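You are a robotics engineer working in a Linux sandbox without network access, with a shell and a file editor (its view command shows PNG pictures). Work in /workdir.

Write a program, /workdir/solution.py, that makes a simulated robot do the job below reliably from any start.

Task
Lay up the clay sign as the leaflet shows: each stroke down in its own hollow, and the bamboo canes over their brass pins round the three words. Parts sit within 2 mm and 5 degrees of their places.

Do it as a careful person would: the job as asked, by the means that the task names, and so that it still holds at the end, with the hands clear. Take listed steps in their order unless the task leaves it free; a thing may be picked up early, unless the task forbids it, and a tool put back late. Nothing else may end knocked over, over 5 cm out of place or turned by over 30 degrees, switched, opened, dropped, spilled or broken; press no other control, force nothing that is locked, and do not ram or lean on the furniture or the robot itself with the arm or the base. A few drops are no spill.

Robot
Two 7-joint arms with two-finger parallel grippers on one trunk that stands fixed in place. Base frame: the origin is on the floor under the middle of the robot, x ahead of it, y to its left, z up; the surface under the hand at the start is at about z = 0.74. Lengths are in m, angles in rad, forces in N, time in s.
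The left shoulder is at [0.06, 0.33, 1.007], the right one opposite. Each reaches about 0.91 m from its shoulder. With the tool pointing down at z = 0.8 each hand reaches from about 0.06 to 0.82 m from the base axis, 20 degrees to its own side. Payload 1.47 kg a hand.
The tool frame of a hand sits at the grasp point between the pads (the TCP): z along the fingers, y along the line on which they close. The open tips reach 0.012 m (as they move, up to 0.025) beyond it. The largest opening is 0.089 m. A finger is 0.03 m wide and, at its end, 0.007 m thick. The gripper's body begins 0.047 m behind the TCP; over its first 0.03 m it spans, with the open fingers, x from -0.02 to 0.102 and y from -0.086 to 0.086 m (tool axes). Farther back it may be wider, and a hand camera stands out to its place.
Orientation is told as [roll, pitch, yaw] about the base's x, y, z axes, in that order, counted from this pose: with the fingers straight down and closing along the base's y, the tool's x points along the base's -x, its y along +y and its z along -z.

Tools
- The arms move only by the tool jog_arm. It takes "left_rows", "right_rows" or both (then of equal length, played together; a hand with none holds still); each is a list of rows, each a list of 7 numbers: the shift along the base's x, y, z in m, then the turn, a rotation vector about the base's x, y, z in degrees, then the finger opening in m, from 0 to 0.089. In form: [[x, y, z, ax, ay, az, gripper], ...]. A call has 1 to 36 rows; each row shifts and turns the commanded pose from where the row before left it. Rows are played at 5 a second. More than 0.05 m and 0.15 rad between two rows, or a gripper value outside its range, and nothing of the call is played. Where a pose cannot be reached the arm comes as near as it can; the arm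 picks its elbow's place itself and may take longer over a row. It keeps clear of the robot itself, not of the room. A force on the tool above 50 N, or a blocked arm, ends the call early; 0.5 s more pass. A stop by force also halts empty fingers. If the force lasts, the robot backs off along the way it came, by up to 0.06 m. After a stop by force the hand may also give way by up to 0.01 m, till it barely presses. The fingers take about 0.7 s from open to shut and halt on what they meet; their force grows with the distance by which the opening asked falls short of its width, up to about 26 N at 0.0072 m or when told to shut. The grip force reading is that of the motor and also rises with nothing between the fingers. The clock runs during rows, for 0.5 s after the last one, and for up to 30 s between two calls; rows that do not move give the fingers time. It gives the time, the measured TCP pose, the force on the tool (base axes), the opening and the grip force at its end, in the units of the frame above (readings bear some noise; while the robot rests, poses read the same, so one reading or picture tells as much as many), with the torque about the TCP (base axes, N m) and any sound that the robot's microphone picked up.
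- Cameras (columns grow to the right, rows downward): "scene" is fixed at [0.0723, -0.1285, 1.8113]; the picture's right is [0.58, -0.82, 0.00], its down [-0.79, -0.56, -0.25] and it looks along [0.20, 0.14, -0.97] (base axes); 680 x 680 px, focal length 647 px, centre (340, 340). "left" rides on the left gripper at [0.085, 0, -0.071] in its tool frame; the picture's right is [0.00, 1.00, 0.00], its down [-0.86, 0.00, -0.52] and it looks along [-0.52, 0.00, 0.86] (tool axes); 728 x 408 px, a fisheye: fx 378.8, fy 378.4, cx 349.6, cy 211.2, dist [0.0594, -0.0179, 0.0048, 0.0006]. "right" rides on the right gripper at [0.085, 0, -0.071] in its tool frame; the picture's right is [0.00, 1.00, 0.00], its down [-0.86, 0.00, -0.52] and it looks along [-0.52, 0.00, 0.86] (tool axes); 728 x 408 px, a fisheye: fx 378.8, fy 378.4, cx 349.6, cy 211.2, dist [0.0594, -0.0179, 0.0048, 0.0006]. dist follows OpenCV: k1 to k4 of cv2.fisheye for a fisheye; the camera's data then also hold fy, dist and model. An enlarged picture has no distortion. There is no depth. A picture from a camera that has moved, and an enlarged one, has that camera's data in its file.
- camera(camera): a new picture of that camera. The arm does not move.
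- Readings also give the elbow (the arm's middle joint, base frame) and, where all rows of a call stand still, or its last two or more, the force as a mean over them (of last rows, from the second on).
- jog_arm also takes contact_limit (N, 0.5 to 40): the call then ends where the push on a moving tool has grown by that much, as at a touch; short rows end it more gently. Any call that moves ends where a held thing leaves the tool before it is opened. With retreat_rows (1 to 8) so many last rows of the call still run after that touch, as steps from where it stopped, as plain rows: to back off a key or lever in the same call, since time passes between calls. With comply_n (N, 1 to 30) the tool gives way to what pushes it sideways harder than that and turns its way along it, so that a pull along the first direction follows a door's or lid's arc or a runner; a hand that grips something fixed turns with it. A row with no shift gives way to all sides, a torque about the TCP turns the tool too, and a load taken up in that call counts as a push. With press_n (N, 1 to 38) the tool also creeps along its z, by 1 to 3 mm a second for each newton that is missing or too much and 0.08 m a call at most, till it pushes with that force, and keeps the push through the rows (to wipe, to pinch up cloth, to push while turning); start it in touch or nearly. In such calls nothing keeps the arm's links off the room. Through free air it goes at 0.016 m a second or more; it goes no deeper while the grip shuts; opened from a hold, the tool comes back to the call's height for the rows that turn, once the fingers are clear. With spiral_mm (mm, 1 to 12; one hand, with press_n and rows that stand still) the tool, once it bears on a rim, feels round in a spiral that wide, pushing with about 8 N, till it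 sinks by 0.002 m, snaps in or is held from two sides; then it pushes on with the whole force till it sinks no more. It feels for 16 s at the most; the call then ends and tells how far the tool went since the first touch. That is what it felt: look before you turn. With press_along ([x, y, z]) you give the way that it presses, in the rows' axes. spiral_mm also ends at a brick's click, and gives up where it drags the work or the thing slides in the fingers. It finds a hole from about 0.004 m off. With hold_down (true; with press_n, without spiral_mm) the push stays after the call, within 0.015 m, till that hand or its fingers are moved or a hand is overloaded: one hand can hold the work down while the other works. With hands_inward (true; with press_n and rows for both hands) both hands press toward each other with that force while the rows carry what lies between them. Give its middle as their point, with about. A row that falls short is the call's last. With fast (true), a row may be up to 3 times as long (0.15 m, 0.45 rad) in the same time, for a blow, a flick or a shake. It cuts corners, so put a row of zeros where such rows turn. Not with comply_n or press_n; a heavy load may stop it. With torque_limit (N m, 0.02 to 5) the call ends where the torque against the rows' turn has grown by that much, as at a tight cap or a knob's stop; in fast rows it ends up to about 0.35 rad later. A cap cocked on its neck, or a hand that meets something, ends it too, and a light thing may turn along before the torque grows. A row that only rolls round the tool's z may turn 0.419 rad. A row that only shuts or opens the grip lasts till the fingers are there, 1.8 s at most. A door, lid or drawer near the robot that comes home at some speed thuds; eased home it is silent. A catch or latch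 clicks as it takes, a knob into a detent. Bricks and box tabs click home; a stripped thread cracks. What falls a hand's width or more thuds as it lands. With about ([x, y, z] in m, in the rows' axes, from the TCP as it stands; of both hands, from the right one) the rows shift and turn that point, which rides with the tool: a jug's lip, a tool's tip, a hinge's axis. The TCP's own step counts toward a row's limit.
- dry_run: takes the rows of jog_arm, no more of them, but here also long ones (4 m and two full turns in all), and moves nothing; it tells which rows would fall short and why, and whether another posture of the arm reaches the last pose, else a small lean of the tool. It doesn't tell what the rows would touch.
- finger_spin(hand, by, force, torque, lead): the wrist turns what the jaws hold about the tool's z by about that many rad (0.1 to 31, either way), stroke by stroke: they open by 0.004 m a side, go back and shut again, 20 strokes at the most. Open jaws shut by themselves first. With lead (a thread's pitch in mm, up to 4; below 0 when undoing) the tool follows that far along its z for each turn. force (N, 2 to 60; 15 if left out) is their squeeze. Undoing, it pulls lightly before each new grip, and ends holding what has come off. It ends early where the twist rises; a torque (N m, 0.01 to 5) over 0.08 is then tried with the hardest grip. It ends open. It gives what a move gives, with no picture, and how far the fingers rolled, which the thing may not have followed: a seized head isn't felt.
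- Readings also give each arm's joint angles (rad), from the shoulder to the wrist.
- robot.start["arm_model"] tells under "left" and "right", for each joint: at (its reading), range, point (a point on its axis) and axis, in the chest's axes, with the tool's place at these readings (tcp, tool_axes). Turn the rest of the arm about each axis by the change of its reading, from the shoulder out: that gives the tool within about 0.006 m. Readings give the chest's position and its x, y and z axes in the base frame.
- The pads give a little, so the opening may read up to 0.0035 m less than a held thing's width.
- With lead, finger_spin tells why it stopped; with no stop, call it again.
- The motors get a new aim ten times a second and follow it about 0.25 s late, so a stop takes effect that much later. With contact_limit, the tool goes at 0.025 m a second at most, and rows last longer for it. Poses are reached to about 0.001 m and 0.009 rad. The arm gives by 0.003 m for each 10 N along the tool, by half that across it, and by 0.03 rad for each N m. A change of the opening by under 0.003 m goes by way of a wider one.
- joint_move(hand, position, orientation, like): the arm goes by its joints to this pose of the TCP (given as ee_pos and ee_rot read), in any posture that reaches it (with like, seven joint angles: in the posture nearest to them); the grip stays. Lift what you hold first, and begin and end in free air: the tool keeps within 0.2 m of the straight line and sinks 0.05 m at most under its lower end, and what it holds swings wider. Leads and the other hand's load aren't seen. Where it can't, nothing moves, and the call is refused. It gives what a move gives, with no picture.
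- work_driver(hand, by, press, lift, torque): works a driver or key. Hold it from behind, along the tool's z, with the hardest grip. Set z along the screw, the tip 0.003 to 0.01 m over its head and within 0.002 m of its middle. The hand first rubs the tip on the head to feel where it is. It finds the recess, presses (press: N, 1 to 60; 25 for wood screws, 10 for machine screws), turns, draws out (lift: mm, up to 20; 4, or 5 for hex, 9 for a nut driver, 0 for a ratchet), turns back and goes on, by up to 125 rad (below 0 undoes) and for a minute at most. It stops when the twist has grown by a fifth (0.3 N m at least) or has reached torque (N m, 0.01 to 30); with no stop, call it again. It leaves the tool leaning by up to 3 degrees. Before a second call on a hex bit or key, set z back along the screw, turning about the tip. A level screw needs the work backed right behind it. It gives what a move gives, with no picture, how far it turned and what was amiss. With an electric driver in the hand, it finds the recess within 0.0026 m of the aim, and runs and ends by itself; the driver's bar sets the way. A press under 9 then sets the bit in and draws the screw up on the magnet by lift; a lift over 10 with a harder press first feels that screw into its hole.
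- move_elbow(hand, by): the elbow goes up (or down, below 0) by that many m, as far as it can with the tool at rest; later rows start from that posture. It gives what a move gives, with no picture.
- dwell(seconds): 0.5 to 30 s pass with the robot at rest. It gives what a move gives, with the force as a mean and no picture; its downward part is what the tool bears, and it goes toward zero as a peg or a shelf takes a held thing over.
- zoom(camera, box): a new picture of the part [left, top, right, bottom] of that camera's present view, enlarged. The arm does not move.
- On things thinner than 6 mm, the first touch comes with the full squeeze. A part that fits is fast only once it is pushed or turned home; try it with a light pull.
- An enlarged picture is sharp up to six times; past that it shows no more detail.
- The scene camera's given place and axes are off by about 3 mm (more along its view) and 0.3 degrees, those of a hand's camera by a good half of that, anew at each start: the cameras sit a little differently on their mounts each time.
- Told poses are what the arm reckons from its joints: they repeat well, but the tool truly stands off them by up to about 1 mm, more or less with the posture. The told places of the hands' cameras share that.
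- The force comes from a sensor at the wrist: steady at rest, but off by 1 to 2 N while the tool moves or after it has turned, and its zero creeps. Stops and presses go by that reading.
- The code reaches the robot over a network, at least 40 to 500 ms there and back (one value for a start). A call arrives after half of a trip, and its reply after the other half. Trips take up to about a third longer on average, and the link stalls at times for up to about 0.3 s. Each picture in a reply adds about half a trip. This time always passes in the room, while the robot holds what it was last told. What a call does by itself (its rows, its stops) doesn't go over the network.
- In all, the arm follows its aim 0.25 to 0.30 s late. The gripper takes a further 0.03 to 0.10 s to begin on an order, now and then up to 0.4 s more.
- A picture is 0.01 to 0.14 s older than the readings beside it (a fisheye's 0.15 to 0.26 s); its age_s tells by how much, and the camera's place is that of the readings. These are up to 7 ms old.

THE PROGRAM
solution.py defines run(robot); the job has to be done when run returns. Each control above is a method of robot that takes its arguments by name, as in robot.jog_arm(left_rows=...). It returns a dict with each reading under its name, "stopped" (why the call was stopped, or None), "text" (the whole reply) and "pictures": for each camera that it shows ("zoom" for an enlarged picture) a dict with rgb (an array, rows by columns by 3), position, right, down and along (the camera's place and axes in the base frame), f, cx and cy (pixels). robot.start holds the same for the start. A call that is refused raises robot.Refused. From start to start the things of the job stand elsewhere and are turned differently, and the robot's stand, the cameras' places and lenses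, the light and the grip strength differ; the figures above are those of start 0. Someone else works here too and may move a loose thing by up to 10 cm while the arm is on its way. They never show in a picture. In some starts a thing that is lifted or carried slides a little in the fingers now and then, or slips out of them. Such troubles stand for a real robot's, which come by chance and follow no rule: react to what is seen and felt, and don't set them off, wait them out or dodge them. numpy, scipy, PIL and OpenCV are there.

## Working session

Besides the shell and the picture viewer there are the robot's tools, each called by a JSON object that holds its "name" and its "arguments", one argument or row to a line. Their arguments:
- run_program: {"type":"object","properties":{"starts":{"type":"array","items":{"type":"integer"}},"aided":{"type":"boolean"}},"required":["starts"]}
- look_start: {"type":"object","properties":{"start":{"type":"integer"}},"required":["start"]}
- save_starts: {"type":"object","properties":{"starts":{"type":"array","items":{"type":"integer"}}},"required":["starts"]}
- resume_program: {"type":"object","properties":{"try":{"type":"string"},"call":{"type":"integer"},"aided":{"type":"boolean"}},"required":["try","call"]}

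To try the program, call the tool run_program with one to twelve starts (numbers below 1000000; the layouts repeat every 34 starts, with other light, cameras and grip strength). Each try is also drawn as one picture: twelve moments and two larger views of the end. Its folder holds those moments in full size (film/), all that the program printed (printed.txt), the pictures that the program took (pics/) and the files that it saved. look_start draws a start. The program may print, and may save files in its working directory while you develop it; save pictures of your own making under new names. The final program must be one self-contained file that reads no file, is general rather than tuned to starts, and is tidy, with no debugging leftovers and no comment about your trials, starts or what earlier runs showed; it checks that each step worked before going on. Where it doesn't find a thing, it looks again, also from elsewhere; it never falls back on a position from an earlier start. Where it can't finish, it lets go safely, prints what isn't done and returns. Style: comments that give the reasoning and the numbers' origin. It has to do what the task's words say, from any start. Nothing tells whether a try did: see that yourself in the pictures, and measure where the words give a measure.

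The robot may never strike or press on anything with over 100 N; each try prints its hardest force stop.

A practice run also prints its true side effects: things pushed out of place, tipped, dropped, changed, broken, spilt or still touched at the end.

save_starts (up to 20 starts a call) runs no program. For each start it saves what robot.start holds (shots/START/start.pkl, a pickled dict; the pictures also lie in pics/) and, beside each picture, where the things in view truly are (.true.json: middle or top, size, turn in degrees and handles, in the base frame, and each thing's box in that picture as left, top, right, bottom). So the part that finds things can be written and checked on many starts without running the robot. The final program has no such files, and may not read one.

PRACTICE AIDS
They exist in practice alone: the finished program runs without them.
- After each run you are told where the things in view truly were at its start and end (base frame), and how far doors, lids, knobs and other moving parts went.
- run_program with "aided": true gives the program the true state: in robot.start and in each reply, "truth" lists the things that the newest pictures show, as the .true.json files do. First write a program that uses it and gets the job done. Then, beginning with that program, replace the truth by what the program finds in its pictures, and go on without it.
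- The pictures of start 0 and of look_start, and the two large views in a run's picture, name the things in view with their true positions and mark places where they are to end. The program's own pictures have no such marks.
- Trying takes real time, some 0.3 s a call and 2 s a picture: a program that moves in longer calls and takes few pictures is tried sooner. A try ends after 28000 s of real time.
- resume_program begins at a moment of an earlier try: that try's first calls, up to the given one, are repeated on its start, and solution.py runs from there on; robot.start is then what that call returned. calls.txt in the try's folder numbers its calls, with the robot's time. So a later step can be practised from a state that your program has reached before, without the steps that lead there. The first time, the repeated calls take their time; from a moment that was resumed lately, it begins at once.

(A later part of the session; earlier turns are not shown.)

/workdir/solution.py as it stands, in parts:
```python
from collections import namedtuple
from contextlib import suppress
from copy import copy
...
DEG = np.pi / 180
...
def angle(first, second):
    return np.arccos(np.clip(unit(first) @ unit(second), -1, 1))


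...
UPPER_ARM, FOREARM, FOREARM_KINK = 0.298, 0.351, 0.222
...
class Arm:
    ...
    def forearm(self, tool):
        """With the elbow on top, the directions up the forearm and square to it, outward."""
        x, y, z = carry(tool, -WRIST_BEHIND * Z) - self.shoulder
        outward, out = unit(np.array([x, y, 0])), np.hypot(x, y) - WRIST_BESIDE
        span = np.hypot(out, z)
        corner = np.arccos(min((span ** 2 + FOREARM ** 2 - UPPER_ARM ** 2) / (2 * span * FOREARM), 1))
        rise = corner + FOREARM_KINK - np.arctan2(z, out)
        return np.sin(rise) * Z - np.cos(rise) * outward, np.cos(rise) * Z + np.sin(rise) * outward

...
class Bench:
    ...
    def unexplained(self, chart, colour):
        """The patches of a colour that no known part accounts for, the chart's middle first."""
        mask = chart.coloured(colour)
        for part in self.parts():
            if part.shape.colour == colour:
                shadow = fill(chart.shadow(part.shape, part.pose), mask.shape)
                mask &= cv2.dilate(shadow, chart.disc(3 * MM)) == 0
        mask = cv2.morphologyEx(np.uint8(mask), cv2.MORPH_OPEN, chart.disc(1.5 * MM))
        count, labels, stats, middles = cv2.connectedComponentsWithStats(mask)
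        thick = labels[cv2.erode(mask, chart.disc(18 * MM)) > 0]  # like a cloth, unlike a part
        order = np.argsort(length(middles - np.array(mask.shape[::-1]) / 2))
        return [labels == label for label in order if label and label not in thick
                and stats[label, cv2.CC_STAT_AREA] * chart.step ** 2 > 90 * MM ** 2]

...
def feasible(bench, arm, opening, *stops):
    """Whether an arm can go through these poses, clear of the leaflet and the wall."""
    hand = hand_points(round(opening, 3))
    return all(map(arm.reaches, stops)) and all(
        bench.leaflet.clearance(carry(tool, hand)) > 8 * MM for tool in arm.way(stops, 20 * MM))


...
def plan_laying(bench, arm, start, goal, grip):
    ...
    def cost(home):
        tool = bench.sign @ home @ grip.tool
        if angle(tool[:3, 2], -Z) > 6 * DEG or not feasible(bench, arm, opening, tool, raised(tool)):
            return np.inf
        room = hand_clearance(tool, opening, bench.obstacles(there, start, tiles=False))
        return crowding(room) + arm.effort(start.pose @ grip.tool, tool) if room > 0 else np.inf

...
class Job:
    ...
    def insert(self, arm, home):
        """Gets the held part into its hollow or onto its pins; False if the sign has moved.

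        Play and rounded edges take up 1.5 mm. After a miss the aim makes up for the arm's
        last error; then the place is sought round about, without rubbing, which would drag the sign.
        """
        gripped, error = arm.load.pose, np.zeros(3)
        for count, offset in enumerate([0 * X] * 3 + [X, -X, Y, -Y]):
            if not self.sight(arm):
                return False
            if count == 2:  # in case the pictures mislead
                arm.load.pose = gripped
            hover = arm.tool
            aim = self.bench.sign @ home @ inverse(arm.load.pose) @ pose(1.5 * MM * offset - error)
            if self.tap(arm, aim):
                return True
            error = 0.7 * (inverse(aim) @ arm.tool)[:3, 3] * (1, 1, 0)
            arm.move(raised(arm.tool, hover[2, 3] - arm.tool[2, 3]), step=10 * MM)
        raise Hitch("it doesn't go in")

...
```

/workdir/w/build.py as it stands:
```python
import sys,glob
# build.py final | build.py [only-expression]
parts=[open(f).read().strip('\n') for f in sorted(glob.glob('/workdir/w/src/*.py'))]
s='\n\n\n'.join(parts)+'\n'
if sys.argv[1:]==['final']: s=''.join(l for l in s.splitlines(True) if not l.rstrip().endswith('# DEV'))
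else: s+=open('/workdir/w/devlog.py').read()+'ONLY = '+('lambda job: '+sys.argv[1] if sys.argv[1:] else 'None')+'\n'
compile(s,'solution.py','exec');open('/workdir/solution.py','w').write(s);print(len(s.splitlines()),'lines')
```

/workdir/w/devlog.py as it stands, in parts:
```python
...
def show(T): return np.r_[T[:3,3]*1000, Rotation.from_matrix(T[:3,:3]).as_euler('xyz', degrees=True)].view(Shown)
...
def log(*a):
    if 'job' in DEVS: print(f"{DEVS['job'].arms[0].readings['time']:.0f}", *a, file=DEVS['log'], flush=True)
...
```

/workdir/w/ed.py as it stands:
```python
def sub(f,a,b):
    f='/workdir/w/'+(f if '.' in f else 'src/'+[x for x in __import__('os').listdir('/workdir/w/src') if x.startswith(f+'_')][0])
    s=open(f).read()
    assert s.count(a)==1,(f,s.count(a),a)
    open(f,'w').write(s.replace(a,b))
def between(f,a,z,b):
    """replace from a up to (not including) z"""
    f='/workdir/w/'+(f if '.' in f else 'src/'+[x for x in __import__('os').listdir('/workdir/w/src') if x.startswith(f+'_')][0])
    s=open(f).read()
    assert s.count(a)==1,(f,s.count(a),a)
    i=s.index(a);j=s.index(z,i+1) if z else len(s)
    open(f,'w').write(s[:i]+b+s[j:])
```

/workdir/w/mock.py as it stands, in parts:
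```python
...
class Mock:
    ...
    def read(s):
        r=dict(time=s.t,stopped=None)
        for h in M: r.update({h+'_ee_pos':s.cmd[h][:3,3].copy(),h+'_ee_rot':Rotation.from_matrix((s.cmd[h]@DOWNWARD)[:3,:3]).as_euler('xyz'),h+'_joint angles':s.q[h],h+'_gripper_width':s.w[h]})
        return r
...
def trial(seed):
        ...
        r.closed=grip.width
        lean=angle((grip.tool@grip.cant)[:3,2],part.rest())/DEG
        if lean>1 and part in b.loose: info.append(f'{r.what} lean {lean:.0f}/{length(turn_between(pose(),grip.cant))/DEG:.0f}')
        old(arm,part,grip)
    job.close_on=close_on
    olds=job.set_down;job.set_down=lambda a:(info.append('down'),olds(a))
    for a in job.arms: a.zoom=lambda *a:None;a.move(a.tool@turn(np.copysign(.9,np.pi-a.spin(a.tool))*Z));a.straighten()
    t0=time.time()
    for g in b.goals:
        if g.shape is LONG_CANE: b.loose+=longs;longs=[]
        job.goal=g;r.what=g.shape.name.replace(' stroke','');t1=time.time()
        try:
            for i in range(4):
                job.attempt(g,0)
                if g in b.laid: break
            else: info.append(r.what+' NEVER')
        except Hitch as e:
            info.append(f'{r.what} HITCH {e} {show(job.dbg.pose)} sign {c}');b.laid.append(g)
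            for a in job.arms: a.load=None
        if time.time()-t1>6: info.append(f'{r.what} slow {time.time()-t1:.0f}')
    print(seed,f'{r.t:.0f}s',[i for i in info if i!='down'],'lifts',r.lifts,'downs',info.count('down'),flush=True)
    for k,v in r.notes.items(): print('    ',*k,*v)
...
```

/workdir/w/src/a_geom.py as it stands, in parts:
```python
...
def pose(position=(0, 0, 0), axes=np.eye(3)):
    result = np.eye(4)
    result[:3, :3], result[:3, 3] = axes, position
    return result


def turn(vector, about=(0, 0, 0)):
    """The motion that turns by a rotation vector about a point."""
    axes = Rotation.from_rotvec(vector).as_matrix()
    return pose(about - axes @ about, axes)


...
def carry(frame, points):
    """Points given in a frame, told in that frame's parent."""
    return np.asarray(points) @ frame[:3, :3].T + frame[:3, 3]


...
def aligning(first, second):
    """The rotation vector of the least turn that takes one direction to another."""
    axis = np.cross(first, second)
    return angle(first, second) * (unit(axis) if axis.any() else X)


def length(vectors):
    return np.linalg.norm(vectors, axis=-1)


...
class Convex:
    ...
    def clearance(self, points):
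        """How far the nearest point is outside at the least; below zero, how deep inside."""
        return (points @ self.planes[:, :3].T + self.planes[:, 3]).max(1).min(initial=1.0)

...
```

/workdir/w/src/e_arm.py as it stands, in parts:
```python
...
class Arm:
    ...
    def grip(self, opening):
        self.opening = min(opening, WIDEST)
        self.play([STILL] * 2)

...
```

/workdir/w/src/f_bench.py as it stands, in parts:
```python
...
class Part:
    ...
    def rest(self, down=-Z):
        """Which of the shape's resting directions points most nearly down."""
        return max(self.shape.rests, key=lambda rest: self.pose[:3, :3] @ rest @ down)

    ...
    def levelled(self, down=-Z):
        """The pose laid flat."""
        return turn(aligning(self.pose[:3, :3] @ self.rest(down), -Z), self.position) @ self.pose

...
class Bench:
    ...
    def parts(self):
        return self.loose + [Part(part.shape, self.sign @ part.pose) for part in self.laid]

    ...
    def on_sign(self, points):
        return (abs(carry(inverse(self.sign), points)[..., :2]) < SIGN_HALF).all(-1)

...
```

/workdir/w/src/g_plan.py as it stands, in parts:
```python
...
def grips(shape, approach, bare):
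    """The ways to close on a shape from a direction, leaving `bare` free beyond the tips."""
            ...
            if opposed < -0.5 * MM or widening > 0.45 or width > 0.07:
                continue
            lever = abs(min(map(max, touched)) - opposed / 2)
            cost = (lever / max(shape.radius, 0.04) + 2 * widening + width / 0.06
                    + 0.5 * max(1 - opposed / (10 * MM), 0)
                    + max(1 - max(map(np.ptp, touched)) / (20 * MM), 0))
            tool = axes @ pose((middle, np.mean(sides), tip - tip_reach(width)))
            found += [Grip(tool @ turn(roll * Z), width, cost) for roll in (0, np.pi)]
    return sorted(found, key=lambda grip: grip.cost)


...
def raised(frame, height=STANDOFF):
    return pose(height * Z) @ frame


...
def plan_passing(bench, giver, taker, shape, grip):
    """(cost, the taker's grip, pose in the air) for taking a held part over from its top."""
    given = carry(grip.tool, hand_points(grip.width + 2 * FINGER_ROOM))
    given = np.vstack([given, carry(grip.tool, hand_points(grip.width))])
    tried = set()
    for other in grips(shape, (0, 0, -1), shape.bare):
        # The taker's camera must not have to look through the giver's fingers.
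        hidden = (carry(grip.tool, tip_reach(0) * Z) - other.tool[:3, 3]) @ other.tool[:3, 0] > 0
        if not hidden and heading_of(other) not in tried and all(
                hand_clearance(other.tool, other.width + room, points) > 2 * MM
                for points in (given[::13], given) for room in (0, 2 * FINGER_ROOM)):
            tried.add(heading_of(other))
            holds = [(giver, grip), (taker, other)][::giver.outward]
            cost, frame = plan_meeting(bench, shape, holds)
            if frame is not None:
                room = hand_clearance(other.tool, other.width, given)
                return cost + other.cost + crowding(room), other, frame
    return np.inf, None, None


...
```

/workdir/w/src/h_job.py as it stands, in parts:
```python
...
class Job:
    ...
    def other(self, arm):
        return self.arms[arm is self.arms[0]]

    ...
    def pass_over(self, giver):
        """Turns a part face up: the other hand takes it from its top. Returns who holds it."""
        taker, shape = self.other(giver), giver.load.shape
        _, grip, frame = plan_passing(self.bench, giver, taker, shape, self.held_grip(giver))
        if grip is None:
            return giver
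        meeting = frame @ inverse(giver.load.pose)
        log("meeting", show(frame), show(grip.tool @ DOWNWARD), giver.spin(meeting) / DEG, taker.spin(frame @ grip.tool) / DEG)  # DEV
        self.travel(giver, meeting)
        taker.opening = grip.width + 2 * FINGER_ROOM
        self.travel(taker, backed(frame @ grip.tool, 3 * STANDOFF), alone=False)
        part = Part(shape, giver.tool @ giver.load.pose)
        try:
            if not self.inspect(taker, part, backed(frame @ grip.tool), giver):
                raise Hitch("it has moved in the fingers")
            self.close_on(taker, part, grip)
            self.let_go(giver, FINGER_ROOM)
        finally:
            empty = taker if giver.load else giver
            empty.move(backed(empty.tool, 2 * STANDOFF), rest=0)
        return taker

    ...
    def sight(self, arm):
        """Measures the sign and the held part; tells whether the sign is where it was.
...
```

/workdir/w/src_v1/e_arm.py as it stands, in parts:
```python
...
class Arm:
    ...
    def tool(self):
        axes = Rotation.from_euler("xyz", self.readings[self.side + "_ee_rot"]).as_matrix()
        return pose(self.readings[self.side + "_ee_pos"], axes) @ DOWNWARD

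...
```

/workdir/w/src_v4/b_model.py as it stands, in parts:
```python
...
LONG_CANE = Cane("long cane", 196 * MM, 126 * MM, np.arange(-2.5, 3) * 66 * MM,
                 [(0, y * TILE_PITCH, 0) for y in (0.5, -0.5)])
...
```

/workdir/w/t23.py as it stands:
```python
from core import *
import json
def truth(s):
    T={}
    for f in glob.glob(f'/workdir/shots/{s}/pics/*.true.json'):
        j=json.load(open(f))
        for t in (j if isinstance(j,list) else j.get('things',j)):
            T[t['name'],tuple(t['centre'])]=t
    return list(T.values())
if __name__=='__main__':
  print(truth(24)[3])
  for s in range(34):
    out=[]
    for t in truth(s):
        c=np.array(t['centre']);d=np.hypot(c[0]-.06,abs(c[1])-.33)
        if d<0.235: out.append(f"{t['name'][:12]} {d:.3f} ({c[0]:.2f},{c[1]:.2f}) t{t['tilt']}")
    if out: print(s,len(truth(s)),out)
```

```bash
cd /workdir/w && cat > hs.sh <<'EOF'
for d in ../runs/$1_start*; do grep -E '!!!|STOPPED|SOUND|SLID|accepted' $d/log.txt | grep -v 'real\|laid up' | sed "s/; looking again//; s/ stroke//; s/sight.*SLID/SLID/; s|^|${d##*start}: |" | cut -c1-110; done
EOF
sh hs.sh 014; ls ../runs/014_start10 ../runs/014_start10/film
```

```text
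10: 248 !!! hooked blue: it slipped out of the fingers
10: 434 !!! curved red: it isn't where it was
10: 551 SLID moved [1.7 -0.2 0.8 0 2.5 1] true [2 -0.8 0.7] tilt 4 #88
17: 377 !!! short red: it isn't where it was
17: 561 !!! short cane: it isn't where it was
18: 259 !!! short blue: it isn't where it was
2: 327 SLID moved [2.9 -0.2 0.4 0 0.4 0.2] true [3.4 -0.4 0] tilt 0 #70
25: 200 !!! curved blue: it isn't where it was
28: 462 !!! short cane: it isn't where it was
3: 389 !!! drop red: it isn't where it was
31: 384 SLID moved [2.9 0.2 0.5 0 3.9 -1.1] true [4.6 -0.5 0.3] tilt 5 #74
5: 59 !!! angled green: it isn't where it was
5: 376 SLID moved [0.3 0.8 -0.5 0 0.4 -4.1] true [0.3 0.8 0.6] tilt 1 #76
8: 130 !!! angled blue: it isn't where it was
../runs/014_start10:
calls.txt
film
film.png
kept.pkl
log.txt
pics
printed.txt
solution.py
track.pkl

../runs/014_start10/film:
00_0s.png
01_36s.png
02_59s.png
03_96s.png
04_140s.png
05_196s.png
06_249s.png
07_350s.png
08_482s.png
09_634s.png
10_705s.png
11_822s.png
```

View /workdir/runs/014_start10/film.png

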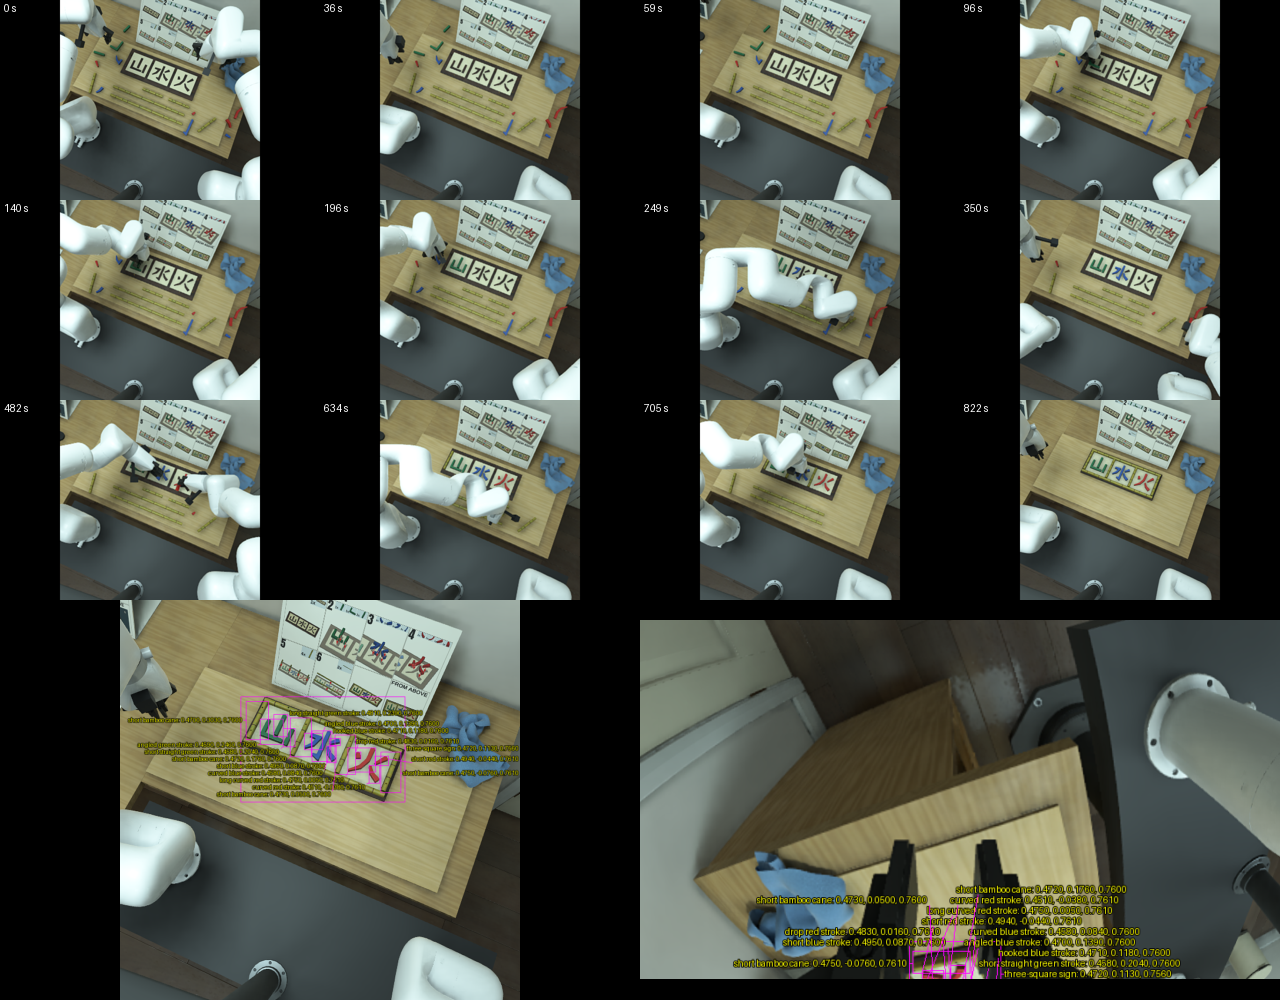

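```bash
cd /workdir/w && python - <<'EOF'
s=open('mock.py').read()
s=s.replace("""    for g in b.goals:
        if g.shape is LONG_CANE: b.loose+=longs;longs=[]
""","""    b.loose+=longs;k=rng.integers(len(b.goals))
    for g in b.goals[:k]:
        there=carry(b.sign,g.position);b.loose.remove(min((p for p in b.loose if p.shape is g.shape),key=lambda p:length(p.position-there)));b.laid.append(g)
    g=b.goals[k];there=carry(b.sign,g.position);p=min((p for p in b.loose if p.shape is g.shape),key=lambda p:length(p.position-there))
    if g.shape is not LONG_CANE: b.loose=b.loose[:-2]
    others=KDTree(np.vstack([q.points for q in b.parts() if q is not p]));mode=sys.argv[2];old_pose=p.pose
    for i in range(300):
        if mode=='move':
            a=rng.uniform(0,7);xy=old_pose[:2,3]+rng.uniform(.03,.1)*np.array([np.cos(a),np.sin(a)]);rest=-Z
            F=turn(rng.uniform(-.5,.5)*Z)@pose(axes=Part(p.shape,old_pose).levelled()[:3,:3])
        else:
            xy=old_pose[:2,3]+rng.uniform()*(there-old_pose[:3,3])[:2]+rng.normal(0,.01,2);rest=p.shape.rests[rng.integers(len(p.shape.rests))]
            F=turn(rng.uniform(0,7)*Z)@turn(aligning(rest,-Z)) if p.shape is not LONG_CANE else turn(rng.uniform(1.3,1.8)*Z)@turn(aligning(rest,-Z))
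        F=pose((*xy,0))@F;P=carry(F,p.shape.skin);d=P-c
        z=.7542+.008 if b.on_sign(P).any() else .7462 if -.25<xy[0]-c[0]<.11 and abs(xy[1]-c[1])<.4 else .74
        p.pose=raised(F,z-P[:,2].min())
        if others.query(p.points)[0].min()>(.012 if mode=='move' else .001) and b.leaflet.clearance(p.points)>.012 and d[:,0].min()>-.28 and not (mode=='move' and z>.75): break
    for g in [g]:
""")
s=s.replace("""    print(seed,f'{r.t:.0f}s',[i for i in info if i!='down'],'lifts',r.lifts,'downs',info.count('down'),flush=True)""",
"""    if r.notes or any('HITCH' in i or 'NEVER' in i for i in info): print(seed,info,'on sign'*bool(z>.75),flush=True)""").replace("for i in range(4):","for i in range(6):")
open('mock2.py','w').write(s)
EOF
export OMP_NUM_THREADS=1 OPENBLAS_NUM_THREADS=1; time timeout 570 python mock2.py "list(range(300))" move | cut -c1-200
```

```text
162 ['down'] 
     long green j7 l pick.travel -0.05 [567 441 815   0   0  22]
273 ['angled blue HITCH neither hand can reach it [730.47 360.64 747.     0.    -0.   121.05] sign [0.544, 0.135, 0.756]'] 
real	3m25.107s
user	6m41.268s
sys	0m0.693s
```

```bash
cd /workdir/w && export OMP_NUM_THREADS=1 OPENBLAS_NUM_THREADS=1; time timeout 570 python mock2.py "list(range(1000,1170))" slip | cut -c1-200
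```

```text
real	9m30.016s
user	0m0.371s
sys	0m0.036s
```

```bash
cd /workdir/w && pkill -f mock2.py; export OMP_NUM_THREADS=1 OPENBLAS_NUM_THREADS=1; sed -i "s/    if r.notes or any('HITCH' in i or 'NEVER' in i for i in info): print(seed,info,/    if 1: print(seed,f'{time.time()-t0:.0f}s',r.what,np.round(rest,1),info,/" mock2.py; (timeout 280 python mock2.py "list(range(1000,1060))" slip > slip.txt 2>&1); wc -l slip.txt; grep -E 'HITCH|NEVER|^ |Error|slow' slip.txt | cut -c1-160 | head -40
```

```text
4 slip.txt
1003 14s hooked blue [-0.4 -0.9  0. ] ['down', 'hooked blue slow 14'] on sign
```

```bash
cd /workdir/w && pkill -f mock2.py; cat slip.txt | cut -c1-150; export OMP_NUM_THREADS=1 OPENBLAS_NUM_THREADS=1; cat > t32.py <<'EOF'
import sys,signal,cProfile,pstats
sys.argv=['x','','slip',sys.argv[1]]
import mock2
def h(*a): raise KeyboardInterrupt
signal.signal(signal.SIGALRM,h);signal.alarm(40)
p=cProfile.Profile();p.enable()
try: mock2.trial(int(sys.argv[3]))
except KeyboardInterrupt:
    import traceback;tb=sys.exc_info()[2]
    for f,_ in traceback.walk_tb(tb):
        if f.f_code.co_name=='plan_pick': q=f.f_locals['part'];print(q.shape.name,mock2.show(q.pose),q.rest())
p.disable();s=pstats.Stats(p)
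for k,v in sorted(s.stats.items(),key=lambda kv:-kv[1][3])[:14]: print(k[2],v[0],round(v[3],1),end='; ')
print()
EOF
python t32.py 1001 & python t32.py 1005; wait
```

```text
1000 5s curved red [ 0.8 -0.5  0. ] ['down'] 
1002 5s long cane [0. 1. 0.] ['down'] on sign
1003 14s hooked blue [-0.4 -0.9  0. ] ['down', 'hooked blue slow 14'] on sign
1004 1s angled blue [-0. -0. -1.] [] 
curved red stroke [ 427.    -25.76  769.2  -180.      0.     65.07] [0. 0. 1.]
taking_on 71 79.3; attempt 1 40.0; pick 1 39.9; pick 1 39.9; plan 1 39.9; plan_pick 1 39.9; cheapest 1 39.9; plan_passing 71 39.5; plan_meeting 210 36.9; <built-in method builtins.all> 36490 26.6; reach 33937 26.0; <genexpr> 72200 24.0; feasible 38335 23.4; forearm 308495 12.5; 
curved red stroke [ 431.32  -57.92  769.2  -180.      0.   -107.29] [0. 0. 1.]
trial 1 40.0; attempt 1 39.9; pick 1 39.9; pick 1 39.9; plan 1 39.9; plan_pick 1 39.9; cheapest 1 39.9; taking_on 71 39.7; plan_passing 71 39.5; plan_meeting 211 36.6; <built-in method builtins.all> 36515 26.8; reach 33946 26.0; <genexpr> 72203 24.0; feasible 38328 23.5; 
```

```bash
cd /workdir/w && cat > e13.py <<'EOF'
from ed import *
sub('g','''    """(cost, the taker's grip, pose in the air) for taking a held part over from its top."""
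''','''    """(cost, the taker's grip, pose in the air) for giving a held part a quarter turn.

    The taker comes from its top, or from its side if it is held from below.
    """
    approaches = shape.rests[2:] if grip.tool[2, 2] > 0.7 else [-Z]
    others = [other for rest in approaches for other in grips(shape, tuple(rest), shape.bare)]
''')
sub('g','''    for other in grips(shape, (0, 0, -1), shape.bare):
''','''    for other in sorted(others, key=lambda other: other.cost):
''')
sub('g','''    return sorted(found, key=lambda grip: grip.cost)
''','''    return sorted(found, key=lambda grip: grip.cost)
''')
sub('h','''        """Turns a part face up: the other hand takes it from its top. Returns who holds it."""
''','''        """Turns a part toward face up by way of the other hand. Returns who holds it."""
''')
EOF
python e13.py; export OMP_NUM_THREADS=1 OPENBLAS_NUM_THREADS=1; (timeout 560 python mock2.py "list(range(1000,1120))" slip > slip.txt 2>&1); pkill -f mock2.py; wc -l slip.txt; grep -E 'HITCH|NEVER|^ |Error|slow [2-9][0-9]|slow 1[0-9][0-9]' slip.txt | cut -c1-160 | head -40
```

```text
120 slip.txt
1001 26s curved red [0. 0. 1.] ['down', 'curved red slow 26'] on sign
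1005 24s curved red [0. 0. 1.] ['down', 'curved red slow 24'] on sign
1019 20s curved red [ 0.8 -0.5  0. ] ['curved red slow 20'] on sign
1025 2s curved blue [-0. -0. -1.] ['curved blue HITCH neither hand can reach it [696.74 309.67 747.     0.     0.   -98.75] sign [0.525, 0.11, 0.756]'] 
1035 31s angled blue [-0.1  1.   0. ] ['angled blue slow 31'] on sign
1038 20s hooked blue [0. 0. 1.] ['down', 'down', 'hooked blue slow 20'] on sign
1037 39s short red [0. 0. 1.] ['down', 'down', 'short red slow 39'] on sign
1071 30s short blue [0. 0. 1.] ['down', 'short blue slow 30'] on sign
1076 27s short blue [0. 0. 1.] ['down', 'down', 'short blue slow 27'] 
1081 26s short blue [0. 0. 1.] ['down', 'down', 'short blue slow 26'] 
1096 38s angled blue [0. 0. 1.] ['down', 'angled blue slow 38'] on sign
1099 29s angled green [0. 0. 1.] ['down', 'down', 'angled green slow 29'] on sign
```

```bash
cd /workdir/w && cat > e14.py <<'EOF'
from ed import *
sub('a','''from collections import namedtuple
''','''"""Lays up the clay sign in the leaflet's order: green, blue and red strokes, short and long canes.

Things are found and measured by fitting models of the kit to edges in the hand
cameras' pictures. Each part is measured from two sides just before it is gripped,
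and again in the fingers, in one picture with the sign. It is lowered by feel, and
the depth that it reaches and one more picture tell that it is in. A part that lies
on its side is turned by passing it from hand to hand; one whose grip doesn't suit
its place is set down and taken anew. Whatever goes amiss raises a Hitch, upon which
the hands are freed and the part is looked for again.
"""

from collections import namedtuple
''')
EOF
python e14.py; python build.py final; cat > lint.py <<'EOF'
import ast,re,collections
s=open('/workdir/solution.py').read()
for i,l in enumerate(s.splitlines(),1):
    if len(l)>100: print('long',i,l.strip()[:60])
t=ast.parse(s);c=collections.Counter(re.findall(r'[A-Za-z_]\w*',s))
loads=collections.Counter([n.id for n in ast.walk(t) if isinstance(n,ast.Name) and isinstance(n.ctx,ast.Load)]+[n.attr for n in ast.walk(t) if isinstance(n,ast.Attribute) and isinstance(n.ctx,ast.Load)])
for n in ast.walk(t):
    name=n.name if isinstance(n,(ast.FunctionDef,ast.ClassDef)) else n.attr if isinstance(n,ast.Attribute) else n.id if isinstance(n,ast.Name) else (n.asname or n.name) if isinstance(n,ast.alias) else None
    if name and not loads[name] and name not in('_','__init__','run'): print('unused',name,n.lineno)
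    if isinstance(n,ast.FunctionDef):
        L={m.id for m in ast.walk(n) if isinstance(m,ast.Name) and isinstance(m.ctx,ast.Load)}
        for v in {m.id for m in ast.walk(n) if isinstance(m,ast.Name)}|{a.arg for a in n.args.args}:
            if v not in L and v not in('_','self'): print('unused local',n.name,v)
print([w for w in('log','keep','show','DEV','truth','open') if c[w]])
EOF
python lint.py; wc ../solution.py; grep -n 'log(' ../solution.py | cut -c1-100
```

```text
1979 lines
long 837 corner = np.arccos(min((span ** 2 + FOREARM ** 2 - UPPER_ARM
long 1362 if angle(tool[:3, 2], -Z) > 6 * DEG or not feasible(bench, a
long 1825 last error; then the place is sought round about, without ru
unused local unexplained count
['log', 'keep', 'show']
 1979 11910 95143 ../solution.py
352:    red, green, blue = np.moveaxis(np.log(rgb + 4), -1, 0)
363:        return np.minimum(cool - 0.17, green - np.log(70))
364:    return np.log(70) - green  # the black fingers
732:    bright = np.log(chart.rgb[..., 2] + 10)
```

```bash
cd /workdir/w && cat > e15.py <<'EOF'
from ed import *
sub('e','''        corner = np.arccos(min((span ** 2 + FOREARM ** 2 - UPPER_ARM ** 2) / (2 * span * FOREARM), 1))
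        rise = corner + FOREARM_KINK - np.arctan2(z, out)
''','''        cosine = (span ** 2 + FOREARM ** 2 - UPPER_ARM ** 2) / (2 * span * FOREARM)
        rise = np.arccos(min(cosine, 1)) + FOREARM_KINK - np.arctan2(z, out)
''')
sub('g','''        if angle(tool[:3, 2], -Z) > 6 * DEG or not feasible(bench, arm, opening, tool, raised(tool)):
''','''        plumb = angle(tool[:3, 2], -Z) < 6 * DEG
        if not (plumb and feasible(bench, arm, opening, tool, raised(tool))):
''')
sub('h','''        Play and rounded edges take up 1.5 mm. After a miss the aim makes up for the arm's
        last error; then the place is sought round about, without rubbing, which would drag the sign.
''','''        Play and rounded edges take up 1.5 mm. After a miss the aim makes up for the
        arm's last error; then the place is sought round about by tapping, since
        rubbing would drag the sign.
''')
sub('f','''        count, labels, stats, middles =''','''        _, labels, stats, middles =''')
EOF
python e15.py; python build.py final; python lint.py; grep -n -i -w -E 'keep|show|run|runs|start|starts|trial|try|tries|earlier' ../solution.py | grep -E '#|"""' | cut -c1-130
```

```text
1981 lines
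['log', 'keep', 'show']
93:    """Outward normals of an anticlockwise polygon; edge i starts at corner i."""
770:    """A step did not go as planned; the job lets go, looks again and tries anew."""
921:        """Rows let the elbow drift aside; from 1.5 rad on, joint 1 runs out of range."""
1428:    """Grips with the hand leant over, to reach farther or nearer or to keep off the leaflet.
1550:TRIES = 10      # for each part; a detour or a second look counts as one
1690:        # The pads centre and square the part, but keep the tool's error in their own plane.
1912:        """Tries to get one part into its place."""
```

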